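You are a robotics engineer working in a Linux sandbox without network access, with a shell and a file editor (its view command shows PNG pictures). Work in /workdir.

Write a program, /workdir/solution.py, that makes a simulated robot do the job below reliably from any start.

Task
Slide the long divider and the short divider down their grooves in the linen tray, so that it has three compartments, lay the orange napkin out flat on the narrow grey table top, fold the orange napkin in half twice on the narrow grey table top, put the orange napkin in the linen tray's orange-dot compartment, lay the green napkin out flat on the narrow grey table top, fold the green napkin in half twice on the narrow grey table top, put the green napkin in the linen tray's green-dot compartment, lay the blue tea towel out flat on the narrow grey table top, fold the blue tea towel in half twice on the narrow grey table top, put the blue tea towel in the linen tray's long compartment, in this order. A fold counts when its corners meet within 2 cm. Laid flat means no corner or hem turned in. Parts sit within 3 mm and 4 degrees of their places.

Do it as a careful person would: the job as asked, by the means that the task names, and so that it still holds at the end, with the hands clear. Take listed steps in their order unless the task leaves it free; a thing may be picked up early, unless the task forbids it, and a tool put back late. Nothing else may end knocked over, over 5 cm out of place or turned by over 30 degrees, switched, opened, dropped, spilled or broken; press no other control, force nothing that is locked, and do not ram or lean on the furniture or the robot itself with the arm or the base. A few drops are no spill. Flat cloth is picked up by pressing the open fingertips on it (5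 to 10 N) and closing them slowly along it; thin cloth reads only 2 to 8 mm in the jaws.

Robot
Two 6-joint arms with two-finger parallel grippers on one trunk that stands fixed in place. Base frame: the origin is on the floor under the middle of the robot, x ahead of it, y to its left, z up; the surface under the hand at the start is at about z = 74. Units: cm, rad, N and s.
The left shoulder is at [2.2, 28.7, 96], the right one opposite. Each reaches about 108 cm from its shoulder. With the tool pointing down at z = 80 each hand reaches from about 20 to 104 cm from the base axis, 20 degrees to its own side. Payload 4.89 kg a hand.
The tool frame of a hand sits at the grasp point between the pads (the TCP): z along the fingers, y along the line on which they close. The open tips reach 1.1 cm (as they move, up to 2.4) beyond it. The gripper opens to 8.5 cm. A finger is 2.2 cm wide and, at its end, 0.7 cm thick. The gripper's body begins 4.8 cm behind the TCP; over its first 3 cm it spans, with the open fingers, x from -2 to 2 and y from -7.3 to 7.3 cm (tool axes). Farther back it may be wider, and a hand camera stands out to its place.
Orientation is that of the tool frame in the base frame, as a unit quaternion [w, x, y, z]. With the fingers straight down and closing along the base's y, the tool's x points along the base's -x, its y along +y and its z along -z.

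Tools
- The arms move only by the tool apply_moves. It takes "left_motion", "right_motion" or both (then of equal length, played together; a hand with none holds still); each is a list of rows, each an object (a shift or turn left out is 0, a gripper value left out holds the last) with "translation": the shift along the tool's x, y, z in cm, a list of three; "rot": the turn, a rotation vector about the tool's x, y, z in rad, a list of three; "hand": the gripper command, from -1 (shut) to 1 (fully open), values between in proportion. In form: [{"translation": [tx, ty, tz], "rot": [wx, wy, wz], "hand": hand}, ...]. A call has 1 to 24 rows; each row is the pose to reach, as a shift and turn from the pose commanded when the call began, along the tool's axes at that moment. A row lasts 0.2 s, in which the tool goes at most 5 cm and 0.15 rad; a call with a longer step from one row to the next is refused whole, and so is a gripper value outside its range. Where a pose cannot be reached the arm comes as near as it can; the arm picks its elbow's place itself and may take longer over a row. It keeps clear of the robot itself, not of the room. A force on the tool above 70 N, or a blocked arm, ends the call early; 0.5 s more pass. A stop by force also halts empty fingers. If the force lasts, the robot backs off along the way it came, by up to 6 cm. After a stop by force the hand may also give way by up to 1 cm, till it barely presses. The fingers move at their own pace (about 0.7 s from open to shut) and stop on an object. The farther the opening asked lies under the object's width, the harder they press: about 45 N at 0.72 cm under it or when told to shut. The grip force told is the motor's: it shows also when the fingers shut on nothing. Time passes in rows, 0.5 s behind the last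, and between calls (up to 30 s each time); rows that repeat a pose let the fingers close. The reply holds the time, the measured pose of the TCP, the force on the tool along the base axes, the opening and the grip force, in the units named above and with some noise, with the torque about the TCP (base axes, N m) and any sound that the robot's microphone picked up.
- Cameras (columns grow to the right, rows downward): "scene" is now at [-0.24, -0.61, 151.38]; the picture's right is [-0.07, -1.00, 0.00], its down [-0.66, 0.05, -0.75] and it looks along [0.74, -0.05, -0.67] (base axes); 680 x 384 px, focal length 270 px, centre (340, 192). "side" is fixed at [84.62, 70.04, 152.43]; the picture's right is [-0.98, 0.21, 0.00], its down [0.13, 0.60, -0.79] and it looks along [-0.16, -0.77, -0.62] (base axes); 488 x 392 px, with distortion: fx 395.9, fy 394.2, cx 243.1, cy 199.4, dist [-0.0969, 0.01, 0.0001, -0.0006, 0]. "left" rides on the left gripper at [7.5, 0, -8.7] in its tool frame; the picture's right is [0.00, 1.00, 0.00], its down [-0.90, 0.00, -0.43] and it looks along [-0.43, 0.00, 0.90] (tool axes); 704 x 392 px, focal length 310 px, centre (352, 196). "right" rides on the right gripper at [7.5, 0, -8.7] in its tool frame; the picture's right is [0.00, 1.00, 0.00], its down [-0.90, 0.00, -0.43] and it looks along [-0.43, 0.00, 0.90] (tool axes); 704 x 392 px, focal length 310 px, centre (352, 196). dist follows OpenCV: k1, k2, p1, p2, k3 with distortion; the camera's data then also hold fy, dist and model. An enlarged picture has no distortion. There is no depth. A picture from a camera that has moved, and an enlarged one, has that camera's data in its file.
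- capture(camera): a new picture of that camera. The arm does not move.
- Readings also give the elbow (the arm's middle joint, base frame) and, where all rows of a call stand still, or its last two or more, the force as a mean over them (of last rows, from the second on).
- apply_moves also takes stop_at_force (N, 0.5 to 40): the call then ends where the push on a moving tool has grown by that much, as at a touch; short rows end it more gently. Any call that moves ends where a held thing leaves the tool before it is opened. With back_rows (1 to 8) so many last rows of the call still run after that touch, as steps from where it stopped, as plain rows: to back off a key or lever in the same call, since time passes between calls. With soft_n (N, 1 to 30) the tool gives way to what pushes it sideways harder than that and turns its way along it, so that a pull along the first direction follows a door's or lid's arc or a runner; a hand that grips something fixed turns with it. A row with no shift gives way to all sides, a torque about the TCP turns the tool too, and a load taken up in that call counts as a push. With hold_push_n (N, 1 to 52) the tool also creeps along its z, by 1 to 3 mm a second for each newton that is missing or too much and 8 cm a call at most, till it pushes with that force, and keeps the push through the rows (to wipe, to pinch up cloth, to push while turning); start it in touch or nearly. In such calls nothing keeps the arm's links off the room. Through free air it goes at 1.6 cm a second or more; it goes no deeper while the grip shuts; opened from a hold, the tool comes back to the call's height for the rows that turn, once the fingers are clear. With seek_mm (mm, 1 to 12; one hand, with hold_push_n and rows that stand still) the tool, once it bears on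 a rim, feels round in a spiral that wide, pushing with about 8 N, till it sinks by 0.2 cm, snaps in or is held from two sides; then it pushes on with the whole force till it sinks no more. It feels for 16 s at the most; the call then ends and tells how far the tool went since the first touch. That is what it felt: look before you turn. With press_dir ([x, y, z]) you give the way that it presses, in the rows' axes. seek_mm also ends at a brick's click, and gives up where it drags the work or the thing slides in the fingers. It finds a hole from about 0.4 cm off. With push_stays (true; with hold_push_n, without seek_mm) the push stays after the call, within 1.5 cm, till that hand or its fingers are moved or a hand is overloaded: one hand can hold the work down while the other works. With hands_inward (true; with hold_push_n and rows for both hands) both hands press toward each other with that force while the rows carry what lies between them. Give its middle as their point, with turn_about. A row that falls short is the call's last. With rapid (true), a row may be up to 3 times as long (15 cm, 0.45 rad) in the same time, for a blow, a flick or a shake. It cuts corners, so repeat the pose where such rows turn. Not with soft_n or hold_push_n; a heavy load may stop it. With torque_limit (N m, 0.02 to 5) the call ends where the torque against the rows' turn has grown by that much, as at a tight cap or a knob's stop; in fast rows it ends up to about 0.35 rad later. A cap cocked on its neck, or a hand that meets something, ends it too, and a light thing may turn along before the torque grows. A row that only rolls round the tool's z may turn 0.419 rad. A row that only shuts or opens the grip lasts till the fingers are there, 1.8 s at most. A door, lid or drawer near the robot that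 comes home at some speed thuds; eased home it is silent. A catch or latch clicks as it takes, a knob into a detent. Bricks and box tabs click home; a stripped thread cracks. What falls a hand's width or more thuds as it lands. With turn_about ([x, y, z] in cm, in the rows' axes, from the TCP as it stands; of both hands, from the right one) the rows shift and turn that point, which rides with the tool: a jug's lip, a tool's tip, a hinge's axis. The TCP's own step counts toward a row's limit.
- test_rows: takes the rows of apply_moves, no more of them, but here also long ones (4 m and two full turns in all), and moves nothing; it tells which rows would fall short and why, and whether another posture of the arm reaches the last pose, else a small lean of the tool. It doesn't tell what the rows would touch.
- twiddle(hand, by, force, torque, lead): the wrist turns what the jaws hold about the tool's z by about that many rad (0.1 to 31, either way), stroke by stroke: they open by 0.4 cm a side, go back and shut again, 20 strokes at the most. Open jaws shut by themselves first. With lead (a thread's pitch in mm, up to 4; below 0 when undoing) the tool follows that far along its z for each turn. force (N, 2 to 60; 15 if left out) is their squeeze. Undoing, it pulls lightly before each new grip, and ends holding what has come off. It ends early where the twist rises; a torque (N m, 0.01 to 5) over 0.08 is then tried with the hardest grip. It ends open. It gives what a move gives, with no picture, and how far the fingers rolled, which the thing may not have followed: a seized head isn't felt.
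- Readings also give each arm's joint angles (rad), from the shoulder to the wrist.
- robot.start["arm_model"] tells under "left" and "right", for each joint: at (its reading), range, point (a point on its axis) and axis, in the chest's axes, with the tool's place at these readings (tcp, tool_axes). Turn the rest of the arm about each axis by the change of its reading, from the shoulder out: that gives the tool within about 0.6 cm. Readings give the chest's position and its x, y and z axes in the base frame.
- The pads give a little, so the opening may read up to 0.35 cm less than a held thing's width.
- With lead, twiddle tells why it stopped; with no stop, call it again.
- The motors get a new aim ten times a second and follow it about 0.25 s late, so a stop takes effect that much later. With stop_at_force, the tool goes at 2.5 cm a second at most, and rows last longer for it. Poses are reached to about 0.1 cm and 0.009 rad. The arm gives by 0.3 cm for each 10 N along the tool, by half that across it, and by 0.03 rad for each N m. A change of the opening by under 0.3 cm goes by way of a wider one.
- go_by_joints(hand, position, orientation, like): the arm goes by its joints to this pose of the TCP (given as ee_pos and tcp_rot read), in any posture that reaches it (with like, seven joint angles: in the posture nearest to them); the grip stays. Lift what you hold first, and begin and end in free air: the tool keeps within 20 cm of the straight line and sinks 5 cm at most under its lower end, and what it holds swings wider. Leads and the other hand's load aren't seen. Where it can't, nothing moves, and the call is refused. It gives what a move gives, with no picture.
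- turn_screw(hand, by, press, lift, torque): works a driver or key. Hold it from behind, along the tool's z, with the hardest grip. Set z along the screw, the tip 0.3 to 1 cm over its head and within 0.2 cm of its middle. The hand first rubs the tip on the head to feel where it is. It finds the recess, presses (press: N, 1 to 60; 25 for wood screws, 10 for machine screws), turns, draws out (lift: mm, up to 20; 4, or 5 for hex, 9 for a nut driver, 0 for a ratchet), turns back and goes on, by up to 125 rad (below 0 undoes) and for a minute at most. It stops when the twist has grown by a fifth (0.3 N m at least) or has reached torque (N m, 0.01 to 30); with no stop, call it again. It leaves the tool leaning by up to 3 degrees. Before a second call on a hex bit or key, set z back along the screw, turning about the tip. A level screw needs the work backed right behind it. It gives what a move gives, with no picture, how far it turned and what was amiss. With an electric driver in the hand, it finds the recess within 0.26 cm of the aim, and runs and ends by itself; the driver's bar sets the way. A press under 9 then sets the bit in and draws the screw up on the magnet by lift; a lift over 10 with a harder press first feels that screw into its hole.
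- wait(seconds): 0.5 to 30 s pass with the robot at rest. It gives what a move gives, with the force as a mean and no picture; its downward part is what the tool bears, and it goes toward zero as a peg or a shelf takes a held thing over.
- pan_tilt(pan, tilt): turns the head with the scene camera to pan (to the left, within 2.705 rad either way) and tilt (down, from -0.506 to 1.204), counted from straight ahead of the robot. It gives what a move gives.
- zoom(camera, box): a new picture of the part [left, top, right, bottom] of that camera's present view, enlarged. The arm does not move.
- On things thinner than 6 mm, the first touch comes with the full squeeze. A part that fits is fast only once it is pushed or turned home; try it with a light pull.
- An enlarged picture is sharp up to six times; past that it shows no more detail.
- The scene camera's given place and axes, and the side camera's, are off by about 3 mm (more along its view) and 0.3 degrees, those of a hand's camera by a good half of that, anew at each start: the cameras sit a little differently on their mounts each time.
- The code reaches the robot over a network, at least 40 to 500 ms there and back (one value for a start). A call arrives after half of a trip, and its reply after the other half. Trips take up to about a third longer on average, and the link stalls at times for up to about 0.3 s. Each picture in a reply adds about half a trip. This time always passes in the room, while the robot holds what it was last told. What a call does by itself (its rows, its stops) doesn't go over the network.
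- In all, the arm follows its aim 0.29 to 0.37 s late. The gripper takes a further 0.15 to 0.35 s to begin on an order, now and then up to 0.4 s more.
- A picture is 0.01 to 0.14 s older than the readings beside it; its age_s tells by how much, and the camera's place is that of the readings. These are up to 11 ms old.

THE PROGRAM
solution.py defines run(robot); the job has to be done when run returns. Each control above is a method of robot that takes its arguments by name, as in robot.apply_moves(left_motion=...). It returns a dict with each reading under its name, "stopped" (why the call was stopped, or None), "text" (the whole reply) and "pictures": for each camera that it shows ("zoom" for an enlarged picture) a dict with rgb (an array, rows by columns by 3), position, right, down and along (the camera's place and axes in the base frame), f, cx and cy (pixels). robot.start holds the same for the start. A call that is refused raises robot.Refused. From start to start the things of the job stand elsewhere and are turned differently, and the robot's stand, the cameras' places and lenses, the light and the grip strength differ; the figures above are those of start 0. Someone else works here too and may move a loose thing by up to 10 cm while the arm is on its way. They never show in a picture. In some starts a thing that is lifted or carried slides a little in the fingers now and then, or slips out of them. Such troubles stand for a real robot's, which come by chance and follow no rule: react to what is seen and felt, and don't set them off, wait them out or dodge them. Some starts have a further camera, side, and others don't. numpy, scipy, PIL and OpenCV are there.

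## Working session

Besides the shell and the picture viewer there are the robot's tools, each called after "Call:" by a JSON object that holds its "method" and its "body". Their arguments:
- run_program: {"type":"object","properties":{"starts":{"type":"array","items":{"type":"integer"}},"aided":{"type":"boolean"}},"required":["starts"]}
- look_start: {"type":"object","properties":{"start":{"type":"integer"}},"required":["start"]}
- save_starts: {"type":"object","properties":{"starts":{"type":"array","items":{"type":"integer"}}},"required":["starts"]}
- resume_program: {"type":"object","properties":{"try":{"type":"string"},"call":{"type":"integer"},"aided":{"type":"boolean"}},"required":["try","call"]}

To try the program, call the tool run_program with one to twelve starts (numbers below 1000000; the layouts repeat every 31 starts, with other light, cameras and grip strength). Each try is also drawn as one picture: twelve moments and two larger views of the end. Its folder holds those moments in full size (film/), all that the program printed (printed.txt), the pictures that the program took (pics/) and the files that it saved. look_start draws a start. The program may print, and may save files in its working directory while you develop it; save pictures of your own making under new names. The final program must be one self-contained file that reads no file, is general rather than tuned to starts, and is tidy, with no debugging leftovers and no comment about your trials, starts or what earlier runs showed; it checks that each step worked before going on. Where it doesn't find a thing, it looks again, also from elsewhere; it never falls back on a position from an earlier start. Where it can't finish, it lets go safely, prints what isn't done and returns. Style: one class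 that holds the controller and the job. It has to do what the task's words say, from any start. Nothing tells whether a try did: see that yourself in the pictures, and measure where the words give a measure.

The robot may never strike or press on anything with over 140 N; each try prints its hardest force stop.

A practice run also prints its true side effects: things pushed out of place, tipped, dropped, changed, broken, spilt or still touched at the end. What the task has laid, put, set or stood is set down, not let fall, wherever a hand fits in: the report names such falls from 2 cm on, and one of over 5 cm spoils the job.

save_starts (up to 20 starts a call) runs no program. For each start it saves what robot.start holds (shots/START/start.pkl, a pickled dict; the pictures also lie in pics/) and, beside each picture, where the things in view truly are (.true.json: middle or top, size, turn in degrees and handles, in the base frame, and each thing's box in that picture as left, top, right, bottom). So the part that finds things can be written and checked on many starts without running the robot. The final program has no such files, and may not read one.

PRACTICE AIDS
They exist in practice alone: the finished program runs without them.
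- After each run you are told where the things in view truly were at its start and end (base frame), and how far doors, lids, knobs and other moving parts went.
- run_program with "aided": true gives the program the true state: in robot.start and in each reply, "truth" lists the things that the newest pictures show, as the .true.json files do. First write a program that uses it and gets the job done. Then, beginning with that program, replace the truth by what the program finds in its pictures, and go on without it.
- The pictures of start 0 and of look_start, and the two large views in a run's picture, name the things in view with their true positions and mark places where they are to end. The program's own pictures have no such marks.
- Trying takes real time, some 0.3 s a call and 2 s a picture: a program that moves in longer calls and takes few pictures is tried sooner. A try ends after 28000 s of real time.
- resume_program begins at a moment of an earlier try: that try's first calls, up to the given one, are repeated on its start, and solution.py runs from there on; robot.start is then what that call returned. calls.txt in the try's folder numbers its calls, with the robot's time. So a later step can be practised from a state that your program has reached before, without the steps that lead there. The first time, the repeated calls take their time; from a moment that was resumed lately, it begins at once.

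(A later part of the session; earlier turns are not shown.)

```bash
cd /workdir; ls; wc -l src/*.py; cat build.sh
```

```text
build.sh
dev
old
pics
runs
shots
solution.py
src
start0
  215 src/a_head.py
  258 src/a_view.py
  241 src/a_xcloth.py
  235 src/b_motion.py
  312 src/c_rigid.py
  415 src/d_cloth.py
   22 src/drop.py
    5 src/full.py
  125 src/z_dev.py
 1828 total
#!/bin/bash
cd /workdir; cat src/a_head.py src/a_view.py src/a_xcloth.py src/b_motion.py src/c_rigid.py src/d_cloth.py > solution.py
[ -n "$1" ] && cat src/z_dev.py src/$1.py >> solution.py
python3 -c "import ast;ast.parse(open('solution.py').read())"
```

```bash
cd /workdir; cat src/a_head.py src/a_view.py
```

```text
"""Fits the dividers into the linen tray, then flattens, folds and stows three cloths.

Lengths are in cm and angles in rad, in the robot's base frame. A hand's pose is the array
[x, y, z, yaw, lean_x, lean_y]: the place of the shut finger tips, the turn about the vertical,
and the way and angle by which the fingers lean from straight down.
"""
from collections import namedtuple
from contextlib import contextmanager, suppress
from itertools import combinations, product

import cv2
import numpy as np
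from scipy import ndimage
from scipy.optimize import differential_evolution, least_squares
from scipy.spatial.transform import Rotation

HANDS = ("left", "right")
SIDE = {"left": 1, "right": -1}
OTHER = {"left": "right", "right": "left"}

TIP = 2.4                     # from the TCP to the shut finger tips
OPEN = 8.5
TOOL_DOWN = np.diag([-1.0, 1.0, -1.0])
CAMERA_AT = np.array([7.5, 0.0, -8.7])
ARM_BASE = {hand: np.array([6.0, 42.0 * SIDE[hand], 96.0]) for hand in HANDS}
UPPER_ARM, FOREARM, WRIST_OFFSET, WRIST_LINK, HAND_LENGTH = 42.5, 39.2, 13.4, 10.0, 26.6
MAX_STRETCH = 79.5            # from the shoulder to the end of the forearm
MAX_ROLL = 2.85               # of the last joint
REST = {hand: np.array([50.0, 32.0 * SIDE[hand], 105.0, 0, 0, 0]) for hand in HANDS}

TABLE_Z, TABLE_FRONT, TABLE_BACK = 74.0, 60.0, 106.5
TRAY_SIZE, TRAY_FLOOR_Z, TRAY_RIM_Z = (38.0, 36.8), 74.6, 79.0
DOTS = {"orange": (-9.45, 8.95), "green": (-9.45, -8.95)}        # in the tray's frame
STAND_SIZE, STAND_FLOOR_Z = (5.4, 15.0), 74.5
DIVIDER_HEIGHT, DIVIDER_CHAMFER, DIVIDER_GRIP = 4.8, 0.45, 3.2
DIVIDER_TOP_Z = STAND_FLOOR_Z + DIVIDER_HEIGHT

# A divider looks alike when turned by its period. Its seat, and its rest (a place to stand it for
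# a new grip), are in the tray's frame.
Divider = namedtuple("Divider", "name size ribbed period seat rest")
DIVIDERS = (Divider("long divider", (0.6, 35.0), True, 2 * np.pi, (-0.4, 0, 0), (0, 0, 0.75)),
            Divider("short divider", (0.6, 17.3), False, np.pi, (-9.45, 0, np.pi / 2), (8, 0, 0)))

# A cloth's compartment is a place in the tray's frame and a size. It waits for its turn at its
# parking place, whose y counts from the table's left end.
Cloth = namedtuple("Cloth", "name colour size compartment room parking")
CLOTHS = (Cloth("orange napkin", "orange", (27.6, 27.6), (*DOTS["orange"], 0), (17.5, 17.3), None),
          Cloth("green napkin", "green", (27.6, 27.6), (*DOTS["green"], 0), (17.5, 17.3), (73, -12)),
          Cloth("blue tea towel", "blue", (29.9, 43.6), (9.05, 0, 0), (18.3, 35.2), (95, -10)))
TOWEL = CLOTHS[-1]
WORK_WIDTH = 44.0             # of free table that it takes to lay out a napkin
PINCH_GAP, PINCH_DEPTH = 4.5, 2.8                          # the opening, and how much of an edge it takes
HEM_X, GRIP_X = TABLE_FRONT - 2.1, TABLE_FRONT - 0.5       # a hem juts out, and is gripped there
HEM_PITCH, HEM_INSET = 1.08, 1.3


class Trouble(Exception):
    """A step did not work out."""


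class NotInSight(Trouble):
    """A thing does not show in the pictures."""


# ---------------------------------------------------------------- geometry

def wrap(angle, period=2 * np.pi):
    return (angle + period / 2) % period - period / 2


def norm(vector):
    return np.linalg.norm(vector, axis=-1)


def unit(vector):
    vector = np.asarray(vector, float)
    return vector / np.maximum(norm(vector), 1e-9)[..., None]


def heading(angle):
    return np.array([np.cos(angle), np.sin(angle)])


def bearing(vector):
    return np.arctan2(vector[..., 1], vector[..., 0])


def cross2(a, b):
    return a[..., 0] * b[..., 1] - a[..., 1] * b[..., 0]


def at_height(points, z):
    points = np.asarray(points, float)[..., :2]
    return np.concatenate([points, np.broadcast_to(z, points.shape[:-1])[..., None]], -1)


def placed(place, points):
    """Points given in the frame of a thing at place = (x, y, yaw), in the base frame."""
    points = np.array(points, float)
    c, s = heading(place[2])
    points[..., :2] = points[..., :2] @ np.array([[c, s], [-s, c]]) + place[:2]
    return points


def compose(place, inner):
    """The place in the base frame of a thing whose place is `inner` in another thing's frame."""
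    return np.append(placed(place, inner[:2]), place[2] + inner[2])


def rectangle(length, width):
    return np.array([[1, 1], [-1, 1], [-1, -1], [1, -1]]) * [length / 2, width / 2]


def pose(xy, z, yaw=0.0, lean=(0.0, 0.0)):
    return np.array([xy[0], xy[1], z, yaw, lean[0], lean[1]], float)


def shifted(poses, dx=0.0, dy=0.0, dz=0.0):
    return poses + np.array([dx, dy, dz, 0, 0, 0])


def tool_axes(poses):
    """Rotation matrices of the tool frame."""
    poses = np.asarray(poses, float)
    zero = np.zeros_like(poses[..., 0])
    lean = Rotation.from_rotvec(np.stack([poses[..., 5], -poses[..., 4], zero], -1))
    turn = Rotation.from_rotvec(np.stack([zero, zero, poses[..., 3]], -1))
    return (lean * turn).as_matrix() @ TOOL_DOWN


def pose_of(hand, tcp, axes):
    """The pose of a hand whose tool frame has this origin and these axes."""
    along = axes[:, 2]
    lean = unit(along[:2]) * np.arctan2(norm(along[:2]), -along[2])
    turn = Rotation.from_rotvec([-lean[1], lean[0], 0]).as_matrix() @ axes @ TOOL_DOWN
    tips = tcp + TIP * along
    outward = arm_bearing(hand, tips - HAND_LENGTH * along)
    return pose(tips, tips[2], outward + wrap(bearing(turn[:, 0]) - outward), lean)


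def arm_bearing(hand, wrist):
    """The direction of the upright plane in which the arm lies with its wrist there."""
    offset = np.asarray(wrist)[..., :2] - ARM_BASE[hand][:2]
    return bearing(offset) + SIDE[hand] * np.arcsin(np.minimum(1, WRIST_OFFSET / norm(offset)))


Arm = namedtuple("Arm", "axes wrist link outward sideways stretch roll")


def arm_at(hand, poses):
    """How the arm stands at these poses."""
    axes = tool_axes(poses)
    wrist = poses[..., :3] - HAND_LENGTH * axes[..., 2]
    angle = arm_bearing(hand, wrist)
    outward = at_height(np.moveaxis(heading(angle), 0, -1), 0.0)
    sideways = np.cross([0, 0, 1], outward)
    link = unit(np.cross(axes[..., 2], sideways))
    end = wrist - WRIST_LINK * link - ARM_BASE[hand]
    stretch = np.hypot((end * outward).sum(-1), end[..., 2])
    roll = np.arctan2((link * axes[..., 1]).sum(-1), -(link * axes[..., 0]).sum(-1))
    rough = angle - poses[..., 3]
    return Arm(axes, wrist, link, outward, sideways * SIDE[hand], stretch, rough + wrap(roll - rough))


def within_reach(hand, poses):
    """These poses, with the fingers leaning outward wherever the arm would fall short."""
    poses = np.array(poses, float)
    for _ in range(12):
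        excess = np.maximum(arm_at(hand, poses).stretch - MAX_STRETCH, 0)
        if np.all(excess < 0.1):
            break
        away = unit(poses[..., :2] - ARM_BASE[hand][:2])
        poses[..., 4:] += away * np.minimum(excess / 25, 0.2)[..., None]
    return poses


def farthest_x(hand, y, radius):
    """The x at this y that lies so far from the arm's base."""
    return ARM_BASE[hand][0] + np.sqrt(max(radius ** 2 - (y - ARM_BASE[hand][1]) ** 2, 0))


def handy_yaw(hand, xy, yaw, period=2 * np.pi):
    """The equivalent of this yaw that rolls the wrist least."""
    outward = arm_bearing(hand, xy)
    return outward + wrap(yaw - outward, period)


def arm_spheres(hand, poses, gap):
    """Centres and radii of spheres that cover the hand, the wrist and the forearm."""
    arm = arm_at(hand, poses)
    parts = [(7.5, 0, -11.1, 2.7), (4.5, 0, -14, 2.0), (0, 0, -11.5, 3.8), (0, 0, -15.5, 4.2),
             (0, 0, -20, 4.3), (0, 0, -25, 5.5), (0, 0, -29, 5.5)]
    for side in (1, -1):
        parts += [(0, side * (gap / 2 + 0.4), -1.3, 1.2), (0, side * (gap / 2 + 1.2), -4.5, 1.5),
                  (0, side * (4.4 + 0.11 * gap), -9, 2.1)]
    parts = np.array(parts)
    centres = poses[..., None, :3] + parts[:, :3] @ np.swapaxes(arm.axes, -1, -2)
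    joint = arm.wrist - WRIST_LINK * arm.link
    end = joint + WRIST_OFFSET * arm.sideways
    span = unit(end - ARM_BASE[hand])
    upward = np.cross(span, arm.sideways * SIDE[hand])
    bend = np.arccos(np.clip((arm.stretch ** 2 + FOREARM ** 2 - UPPER_ARM ** 2)
                             / (2 * arm.stretch * FOREARM), -1, 1))[..., None]
    to_elbow = np.sin(bend) * upward - np.cos(bend) * span
    links = [joint + 4 * arm.link, joint - 2 * arm.link, (joint + end) / 2, end]
    links += [end + k * to_elbow for k in (7, 14, 21, 28)]
    return (np.concatenate([centres, np.stack(links, -2)], -2),
            np.concatenate([parts[:, 3], [5.5] * 4, [4.8] * 4]))


def arm_clearance(left, right, gap=OPEN):
    """The least distance between the two arms at these poses."""
    (a, a_radii), (b, b_radii) = arm_spheres("left", left, gap), arm_spheres("right", right, gap)
    return (norm(a[..., None, :] - b[..., None, :, :]) - a_radii[:, None] - b_radii).min((-1, -2))



# ---------------------------------------------------------------- pictures

COLOURS = {                   # ranges of hue and saturation
    "wood": ((29, 66), (0.24, 0.8)),
    "brown": ((8, 29), (0.22, 0.64)),
    "orange": ((8, 30.5), (0.42, 1.0)),
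    "green": ((85, 165), (0.22, 1.0)),
    "blue": ((207, 250), (0.28, 1.0)),
}


def white_balance(rgb):
    """Channel gains that turn the nearly grey parts of a picture grey."""
    pixels = rgb[::3, ::3].reshape(-1, 3).astype(np.float32)
    pixels = pixels[(pixels.min(1) > 50) & (pixels.max(1) < 235)]
    gains = np.ones(3, np.float32)
    for limit in (0.3, 0.12):
        greys = pixels * gains
        greys = greys[greys.min(1) > (1 - limit) * greys.max(1)]
        if len(greys) > 100:
            gains /= np.median(greys / greys.mean(1, keepdims=True), 0)
    return gains


class View:
    """A picture with its camera. `mount` corrects the camera's place (a shift and a turn)."""

    def __init__(self, picture, white, mount):
        self.rgb = picture["rgb"].astype(np.float32) * white / 255
        smooth = cv2.GaussianBlur(self.rgb, (0, 0), 0.7)
        self.hue, self.saturation, self.value = cv2.split(cv2.cvtColor(smooth, cv2.COLOR_RGB2HSV))
        red, green, blue = cv2.split(smooth)
        self.chroma = np.maximum([red - green, (red + green) / 2 - blue], 0)
        self.focal = picture["f"]
        self.centre = np.array([picture["cx"], picture["cy"]]) - 0.5
        self.told_position = np.array(picture["position"], float)
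        self.told_axes = np.array([picture[k] for k in ("right", "down", "along")], float).T
        self.clear = np.ones(self.hue.shape, bool)
        self.darkest = 0.08                             # darker pixels have no colour
        self.correct(mount)

    def correct(self, mount):
        self.position = self.told_position + self.told_axes @ mount[:3]
        self.axes = self.told_axes @ Rotation.from_rotvec(mount[3:]).as_matrix()

    def project(self, points):
        local = (np.asarray(points) - self.position) @ self.axes
        return self.centre + self.focal * local[..., :2] / np.maximum(local[..., 2:], 1e-3)

    def rays(self, pixels):
        return unit(at_height((np.asarray(pixels) - self.centre) / self.focal, 1.0) @ self.axes.T)

    def on_plane(self, pixels, z):
        rays = self.rays(pixels)
        return self.position[:2] + rays[..., :2] * (z - self.position[2]) / np.minimum(rays[..., 2:], -1e-3)

    def sample(self, image, pixels, outside=0.0):
        coordinates = np.moveaxis(np.asarray(pixels)[..., ::-1], -1, 0)
        return ndimage.map_coordinates(np.asarray(image, np.float32), coordinates, order=1, cval=outside)

    def sees(self, points):
        return self.sample(self.clear, self.project(points)) > 0.5

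    def mask(self, colour):
        """The pixels of this colour; for "edge", those where the brightness changes sharply."""
        if colour == "edge":
            return ndimage.gaussian_gradient_magnitude(np.log(self.value + 0.05), 1.0) > 0.03
        (hue_from, hue_to), (least, most) = COLOURS[colour]
        if colour == "orange":                          # turns yellowish where it is overexposed
            hue_to = hue_to + 14 * ((self.value > 0.95) & (self.saturation > 0.53))
        return ((self.hue >= hue_from) & (self.hue <= hue_to) & (self.value > self.darkest)
                & (self.saturation >= least) & (self.saturation <= most))

    def share(self, colour, points):
        """The share of these points that shows this colour."""
        return self.sample(self.mask(colour), self.project(points)).mean()

    def hide_fingers(self):
        """Marks where a hand camera's own open fingers cover the picture."""
        rays = (np.stack(np.indices(self.hue.shape)[::-1], -1) - self.centre) / self.focal
        across, down = abs(rays[..., 0]), rays[..., 1]
        self.clear &= (across < 0.33) | (down < np.clip(0.13 + 0.75 * (across - 0.45), 0.13, 0.42))

    def hide_box(self, place, size, low, high):
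        corners = np.concatenate([at_height(placed(place, rectangle(*size)), z) for z in (low, high)])
        hull = cv2.convexHull(self.project(corners).round().astype(np.int32))
        self.clear &= cv2.fillConvexPoly(np.zeros(self.clear.shape, np.uint8), hull, 1) == 0

    def hide_spheres(self, centres, radii):
        rays = self.rays(np.stack(np.indices(self.hue.shape)[::-1], -1))
        for offset, radius in zip(centres - self.position, radii):
            self.clear &= rays @ offset < np.sqrt(max(offset @ offset - radius ** 2, 0))


# ---------------------------------------------------------------- finding rigid things

CELL = 0.25                   # of the maps of the table
MAP_ORIGIN = np.array([52.0, -110.0])
MAP = np.stack(np.meshgrid(np.arange(240), np.arange(640), indexing="ij"), -1) * CELL + MAP_ORIGIN


def beyond(place, size, points):
    """How far points lie outside a rectangle; below zero inside it."""
    local = placed([0, 0, -place[2]], np.asarray(points)[..., :2] - place[:2])
    return (abs(local) - np.array(size[:2]) / 2).max(-1)


def colour_map(views, colour, z, unseen=0.5):
    """For each cell of the map, how well the views agree that it has this colour at height z."""
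    points = at_height(MAP, z)
    total, count = np.full(MAP.shape[:2], 0.001 * unseen), np.full(MAP.shape[:2], 0.001)
    for view in views:
        seen = view.sees(points)
        total += seen * view.sample(view.mask(colour), view.project(points))
        count += seen
    return (total / count).astype(np.float32)


def match_rectangle(image, size, margin, step):
    """The place where a rectangle stands out best from its surroundings in a map, and how well."""
    half = int((np.hypot(*size[:2]) / 2 + margin + 2) / CELL)
    points = np.stack(np.mgrid[-half:half + 1, -half:half + 1], -1) * CELL
    best = (-np.inf, None)
    for yaw in np.arange(0, np.pi, step):
        distance = beyond(np.array([0, 0, yaw]), size, points)
        inside = (distance < 0.05) & (distance > -3)
        outside = (distance > margin) & (distance < margin + 1.5)
        kernel = (inside / inside.sum() - outside / outside.sum()).astype(np.float32)
        scores = cv2.filter2D(image, -1, kernel, borderType=cv2.BORDER_REPLICATE)
        cell = np.unravel_index(scores.argmax(), scores.shape)
        if scores[cell] > best[0]:
            best = (scores[cell], np.append(MAP[cell], yaw))
    return best[1], best[0]


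def box_outline(view, place, size, low, high):
    """Points on the edges that bound a box in a view, and the edges' directions, in its frame."""
    corners = rectangle(*size)
    camera = placed([0, 0, -place[2]], view.position[:2] - place[:2])
    points, directions = [], []
    for start, end in zip(corners, np.roll(corners, -1, 0)):
        count = max(int(norm(end - start)), 5)
        along = start + np.linspace(0, 1, count + 4)[2:-2, None] * (end - start)
        points.append(at_height(along, high if cross2(end - start, camera - start) > 0 else low))
        directions.append(at_height(np.tile(unit(end - start), (count, 1)), 0.0))
    return np.concatenate(points), np.concatenate(directions)


def find_edges(view, points, directions, reach):
    """The strongest changes of colour within `reach` cm across an anticlockwise outline; a change
    from a woody colour to a paler one counts most. Returns which points have one, its pixels,
    and the outline's normals in the picture."""
    pixels = view.project(points)
    normals = unit(view.project(points + 0.1 * directions) - pixels)[:, ::-1] * [-1, 1]
    scale = view.focal / norm(points - view.position)
    offsets = np.linspace(-1, 1, 61) * (reach * scale[:, None] + 2)
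    lines = pixels[:, None] + offsets[..., None] * normals[:, None]
    profiles = np.stack([view.sample(channel, lines, np.nan) for channel in view.chroma], -1)
    changes = np.nan_to_num(np.gradient(profiles, axis=1)) / np.diff(offsets)[:, :1, None]
    slopes = norm(changes) * np.where(changes @ [1, 0.5] < 0, 1, 0.3)
    peak = slopes.max(1, keepdims=True)
    near = abs(offsets - np.take_along_axis(offsets, slopes.argmax(1)[:, None], 1)) < 2
    weights = np.maximum(slopes - 0.5 * peak, 0) * near + 1e-12
    found = (peak[:, 0] > 0.012) & (view.sample(view.clear, lines).min(1) > 0.5)
    shift = (weights * offsets).sum(1) / weights.sum(1)
    return found, (pixels + shift[:, None] * normals)[found], normals[found]


def fit_box(views, place, size, low, high, reaches, slack=0.02, mount=None):
    """Refines a box's place on its edges in the views, and with it the camera's mount if one is
    given. Its size may be off by about `slack`. Returns place, size and the share of seen edges that fit."""
    def misses(values):
        result = []
        for view, points, pixels, normals in edges:
            if mount is not None:
                view.correct(values[5:])
            model = placed(values, points * [*values[3:5], 1])
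            result.append(((view.project(model) - pixels) * normals).sum(1))
        return np.concatenate(result + [(values - expected) / spread[:len(values)]])

    spread = np.array([100, 100, 100, slack, slack, 0.2, 0.2, 0.3, 0.004, 0.004, 0.004])
    values = np.array([*place, *size, *([] if mount is None else mount)], float)
    expected = np.where(np.arange(len(values)) < 5, values, 0)
    for reach in reaches:
        edges, total = [], 0
        for view in views:
            points, directions = box_outline(view, values, values[3:5], low, high)
            found, pixels, normals = find_edges(view, placed(values, points),
                                                placed([0, 0, values[2]], directions), reach)
            edges.append((view, points[found] / [*values[3:5], 1], pixels, normals))
            total += view.sees(placed(values, points)).sum()
        values = least_squares(misses, values, loss="cauchy", f_scale=0.3 + 3 * reach, x_scale="jac").x
    fitting = (abs(misses(values)[:-len(values)]) < 1.2).sum() / max(total, 20)
    if mount is not None:
        mount[:] = values[5:]
    return values[:3], values[3:5], fitting


def centre_between_ends(view, place, length, z):
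    """Measures both ends of a thin strip along its y. Returns its place and its length."""
    ends = []
    for side in (1, -1):
        points = at_height(placed(place, np.linspace([-0.15, length / 2], [0.15, length / 2], 5) * side), z)
        directions = at_height(np.tile(-side * heading(place[2]), (5, 1)), 0.0)
        found, pixels, _ = find_edges(view, points, directions, 1.3)
        if not found.any():
            return place, 0.0
        ends.append(np.median((view.on_plane(pixels, z) - place[:2]) @ heading(place[2] + np.pi / 2)))
    return compose(place, (0, np.mean(ends), 0)), ends[0] - ends[1]


def measure_upright(view, divider, place):
    """The exact place of an upright divider (any ribs toward its -x) seen from above, or None."""
    z = DIVIDER_TOP_Z - DIVIDER_CHAMFER
    place, size, fitting = fit_box([view], place, divider.size, z, z, (1.5, 1.5, 0.5, 0.25), 0.5)
    leaning = (size[0] - divider.size[0]) / 2
    place, length = max((centre_between_ends(view, compose(place, (x, 0, 0)), size[1], z)
                         for x in (-leaning, leaning)), key=lambda result: result[1])
    if fitting < 0.5 or size[0] < 0.3 or abs(length / divider.size[1] - 1) > 0.03:
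        return None
    lines = [at_height(placed(place, np.linspace([x, -1.3], [x, 1.3], 21)), DIVIDER_TOP_Z) for x in (-0.65, 0.65)]
    contrasts = [np.ptp(view.sample(view.value, view.project(line))) for line in lines]
    return place + [0, 0, np.pi * np.argmax(contrasts)]


def fit_plate(views, guess, length):
    """The pose of a divider that lies anyhow near a guess: its middle, and as columns the directions
    of its thickness, length and height. Also returns the share of it that shows as brown."""
    def points(values):
        axes = Rotation.from_euler("ZXY", values[3:].T).as_matrix()
        return values[:3].T[..., None, :] + grid @ np.swapaxes(axes, -1, -2), axes

    def misfit(values):
        plate, axes = points(values)
        return -sum(view.sample(weight, view.project(plate)).mean(-1)
                    * (0.15 + abs((unit(values[:3].T - view.position) * axes[..., 0]).sum(-1)))
                    for view, weight in zip(views, weights))

    grid = np.array(list(product([0], np.linspace(-0.5, 0.5, 24) * length, np.linspace(-0.5, 0.5, 7) * DIVIDER_HEIGHT)))
    weights = [(view.clear * (view.mask("brown") - 0.35)).astype(np.float32) for view in views]
    expected = np.array([*guess[:2], TABLE_Z + 4, guess[2], 0, 0])
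    spread = np.array([10, 10, 4, 0.8, 0.6, 1.9])
    values = differential_evolution(misfit, list(zip(expected - spread, expected + spread)), popsize=40, maxiter=150,
                                    tol=0.003, seed=0, polish=False, vectorized=True, updating="deferred").x
    plate, axes = points(values)
    return values[:3], axes, np.mean([view.share("brown", plate) for view in views])


def clearest_offset(views, colours, place, size, offsets):
    """Of these offsets along a place's y, the first where a rectangle shows least of these colours
    to both sides of its middle."""
    footprint = np.stack(np.meshgrid(*[np.linspace(-side / 2, side / 2, 12) for side in size]), -1)
    footprint = footprint[abs(footprint[..., 0]) > 0.6]
    return min(offsets, key=lambda offset: round(20 * sum(
        view.share(colour, at_height(placed(place, footprint + [0, offset]), TABLE_Z + 2))
        for view in views for colour in colours)))
```

```bash
cd /workdir; cat src/b_motion.py
```

```text
class LinenJob:
    """The controller and the job."""

    def __init__(self, robot):
        self.robot = robot
        self.readings = robot.start
        self.white = {name: white_balance(picture["rgb"])
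                      for name, picture in robot.start["pictures"].items()}
        self.mount = {name: np.zeros(6) for name in self.white}
        self.setbacks = 0
        self.tray = None
        self.table_left = None
        self.stand_home = None

    # ------------------------------------------------------------ the job

    def run(self):
        steps = [("find the linen tray", self.measure_tray)]
        steps += [(f"slide the {divider.name} down its grooves", self.fit_divider, divider) for divider in DIVIDERS]
        steps += [(f"lay out, fold and stow the {cloth.name}", self.put_away, cloth) for cloth in CLOTHS]
        while steps and self.persist(*steps[0][1:]):
            steps.pop(0)
        if steps and self.stand_home is not None and not self.persist(self.return_stand):
            steps.append(("put the divider stand back",))
        if not self.persist(self.withdraw):
            steps.append(("withdraw the hands",))
        for step in steps:
            print("Not done:", step[0])

    def persist(self, step, *arguments):
        """Tries a step till it works, a few times at most. Returns whether it did."""
        for _ in range(6):
            with self.forgiving():
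                step(*arguments)
                return True
        return False

    @contextmanager
    def forgiving(self):
        """Where the enclosed steps fail, the hands let go safely and the program goes on behind them."""
        try:
            yield
        except (Trouble, self.robot.Refused) as trouble:
            print("Setback:", trouble)
            self.setbacks += 1
            with suppress(Trouble, self.robot.Refused):
                self.let_go_safely()

    def let_go_safely(self):
        """Lowers on to the table whatever the hands hold, opens them and lifts them clear."""
        held = {hand: self.where(hand) for hand in HANDS
                if self.gap(hand) > 0.07 and self.readings[hand + "_grip_force"] > 3}
        if held and min(now[0] for now in held.values()) < TABLE_FRONT + 2:
            self.play(self.plan({hand: [shifted(now, dz=4), shifted(now, dx=20, dz=8)] for hand, now in held.items()}, 15))
        if held:
            self.play(self.plan({hand: [shifted(self.where(hand), dz=TABLE_Z + 1 - self.where(hand)[2])]
                                 for hand in held}, 2.5), stop_at_force=5)
        self.play({hand: ([self.where(hand)], [self.gap(hand) + 2.4]) for hand in HANDS})
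        self.rise(88, *HANDS)

    def withdraw(self):
        self.travel(OPEN, **REST)

    # ------------------------------------------------------------ moving

    def command(self, name, **arguments):
        reply = getattr(self.robot, name)(**arguments)
        if "left_ee_pos" in reply:
            self.readings = reply
        return reply

    def tool_frame(self, hand):
        axes = Rotation.from_quat(np.roll(self.readings[hand + "_tcp_rot"], -1)).as_matrix()
        return np.array(self.readings[hand + "_ee_pos"], float), axes

    def where(self, hand):
        return pose_of(hand, *self.tool_frame(hand))

    def gap(self, hand):
        return self.readings[hand + "_finger_gap"]

    def force(self, hand):
        return np.array(self.readings.get(hand + "_mean force", self.readings[hand + "_contact_force"]))

    def rows(self, hand, poses, gaps):
        """Rows of apply_moves through these poses, from where the hand is now."""
        origin, start = self.tool_frame(hand)
        axes = tool_axes(poses)
        shifts = (poses[:, :3] - TIP * axes[:, :, 2] - origin) @ start
        turns = Rotation.from_matrix(start.T @ axes)
        rows, shift, turn = [], np.zeros(3), Rotation.identity()
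        for k, gap in enumerate(gaps):
            step, twist = shifts[k] - shift, (turn.inv() * turns[k]).as_rotvec()
            shift = shift + unit(step) * min(norm(step), 4.97)
            turn = turn * Rotation.from_rotvec(unit(twist) * min(norm(twist), 0.149))
            rows.append({"translation": shift.round(4).tolist(), "rot": turn.as_rotvec().round(5).tolist()})
            if gap is not None:
                rows[-1]["hand"] = float(np.clip(2 * gap / OPEN - 1, -1, 1))
        return rows

    def play(self, tracks, **options):
        """Plays tracks, hand -> (poses, gaps). Returns why they were stopped, or None."""
        count = max(len(poses) for poses, _ in tracks.values())
        for first in range(0, count, 24):
            part = slice(first, first + 24)
            motions = {hand + "_motion": self.rows(hand, np.array(poses)[part], gaps[part])
                       for hand, (poses, gaps) in tracks.items()}
            stopped = self.command("apply_moves", **motions, **options)["stopped"]
            if stopped:
                return stopped
        return None

    def plan(self, routes, speed):
        """Tracks of equal length through routes, hand -> waypoints; a waypoint is a pose, or
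        (pose, gap). The hands reach their k-th waypoints together, at `speed` cm/s at most."""
        last = {hand: self.where(hand) for hand in routes}
        tracks = {hand: ([], []) for hand in routes}
        fine = np.linspace(0, 1, 21)
        for k in range(max(map(len, routes.values()))):
            legs, cost = {}, np.full(len(fine) - 1, 1e-6)
            for hand, route in routes.items():
                waypoint = route[min(k, len(route) - 1)]
                goal, gap = waypoint if isinstance(waypoint, tuple) else (waypoint, None)
                leg = within_reach(hand, last[hand] + fine[:, None] * (goal - last[hand]))
                axes = tool_axes(leg)
                turns = Rotation.from_matrix(np.swapaxes(axes[:-1], 1, 2) @ axes[1:]).magnitude()
                steps = norm(np.diff(leg[:, :3] - TIP * axes[:, :, 2], axis=0))
                cost = np.max([cost, steps / (0.2 * speed), turns / 0.145], axis=0)
                legs[hand], last[hand] = (leg, gap), goal
            spent = np.concatenate([[0], np.cumsum(cost)])
            marks = np.linspace(0, spent[-1], int(np.ceil(spent[-1])) + 1)[1:]
            for hand, (leg, gap) in legs.items():
                tracks[hand][0].extend(np.array([np.interp(marks, spent, column) for column in leg.T]).T)
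                tracks[hand][1].extend([gap] * len(marks))
        return tracks

    def clearance(self, tracks):
        """The least distance between the arms along these tracks."""
        poses = [np.array(tracks[hand][0]) if hand in tracks else self.where(hand) for hand in HANDS]
        gaps = [gap for _, wanted in tracks.values() for gap in wanted if gap is not None]
        return arm_clearance(*poses, max(gaps or map(self.gap, HANDS))).min()

    def move(self, speed=24.0, **routes):
        """Moves the hands through free air; raises Trouble where they do not get there."""
        tracks = self.plan(routes, speed)
        now = arm_clearance(self.where("left"), self.where("right"))
        if self.clearance(tracks) < min(0.0, now - 0.5):
            raise Trouble("the arms would meet")
        stopped = self.play(tracks)
        if stopped:
            raise Trouble(stopped)
        for hand, (poses, _) in tracks.items():
            if norm(self.where(hand)[:3] - poses[-1][:3]) > 2:
                raise Trouble(f"the {hand} hand fell short")

    def travel(self, gap, **goals):
        """Brings hands to poses over the table, passing wide of each other where need be."""
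        for wide in (0, 12, 24):
            routes = {}
            for hand, goal in goals.items():
                start = self.where(hand)
                raised = [shifted(end, dz=max(83 - end[2], 0)) for end in (start, goal)]
                detour = [shifted(end, dy=SIDE[hand] * wide, dz=3) for end in raised] if wide else []
                routes[hand] = [raised[0]] + [(waypoint, gap) for waypoint in detour + [raised[1], goal]]
            if self.clearance(self.plan(routes, 24)) > 0.5:
                break
        self.move(**routes)

    def feel(self, hand, goal, force, speed=2.5):
        """Moves a hand toward a pose till it meets this force. Returns whether it did."""
        return bool(self.play(self.plan({hand: [goal]}, speed), stop_at_force=force))

    def set_gap(self, gap, *hands):
        self.play({hand: ([self.where(hand)], [gap]) for hand in hands})

    def grip(self, *hands):
        """Shuts the fingers and sees to it that they press."""
        self.set_gap(0, *hands)
        for anew in (False, False, True, False, True):
            weak = [hand for hand in hands if self.readings[hand + "_grip_force"] < 15]
            if weak and anew:
                self.play({hand: ([self.where(hand)], [self.gap(hand) + 0.4]) for hand in weak})
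                self.set_gap(0, *weak)
            elif weak:
                self.command("wait", seconds=0.5)

    def holding(self):
        """The hands that have something thin in their fingers."""
        return [hand for hand in HANDS if 0.07 < self.gap(hand) < 2.2]

    def step_aside(self, hand):
        self.travel(OPEN, **{hand: shifted(REST[hand], dy=12 * SIDE[hand])})

    def lower_by(self, hand, drop, speed=2.5, **options):
        """Lowers a hand straight down from where it is."""
        return self.play(self.plan({hand: [shifted(self.where(hand), dz=-drop)]}, speed), **options)

    def rise(self, z, *hands):
        self.move(**{hand: [shifted(self.where(hand), dz=max(z - self.where(hand)[2], 0))]
                     for hand in hands})

    # ------------------------------------------------------------ looking

    def look(self, hand):
        """A view from a hand's camera, with the fingers and the other arm marked as in the way."""
        picture = self.command("capture", camera=hand)["pictures"][hand]
        view = View(picture, self.white[hand], self.mount[hand])
        view.hide_fingers()
        view.hide_spheres(*arm_spheres(OTHER[hand], self.where(OTHER[hand]), OPEN))
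        return view

    def look_ahead(self):
        """A view from the head."""
        picture = self.command("capture", camera="scene")["pictures"]["scene"]
        return View(picture, self.white["scene"], self.mount["scene"])

    def look_at(self, hand, target, height, yaw=0.0, slant=0.3):
        self.travel(OPEN, **{hand: self.viewpoint(hand, target, height, yaw, slant)})
        return self.look(hand)

    def survey(self):
        """Views of the whole table from both hands, from other places after a setback."""
        shift = (0, -8, 8)[self.setbacks % 3]
        self.travel(OPEN, left=self.viewpoint("left", (82, 5 + shift), 50, 0, 0.38),
                    right=self.viewpoint("right", (82, -55 + shift), 52, 0, 0.38))
        views = [self.look(hand) for hand in HANDS]
        if not self.locate_tray(views[1], 0.6):
            raise Trouble("the tray is not in sight")
        return views

    @staticmethod
    def viewpoint(hand, target, height, yaw, slant=0.3):
        """The pose from which the hand's camera sees a point of the table `slant` ahead."""
        camera = np.asarray(target[:2]) - heading(yaw) * height * np.tan(slant)
        return pose(camera + heading(yaw) * CAMERA_AT[0], TABLE_Z + height + CAMERA_AT[2] - TIP, yaw)
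```

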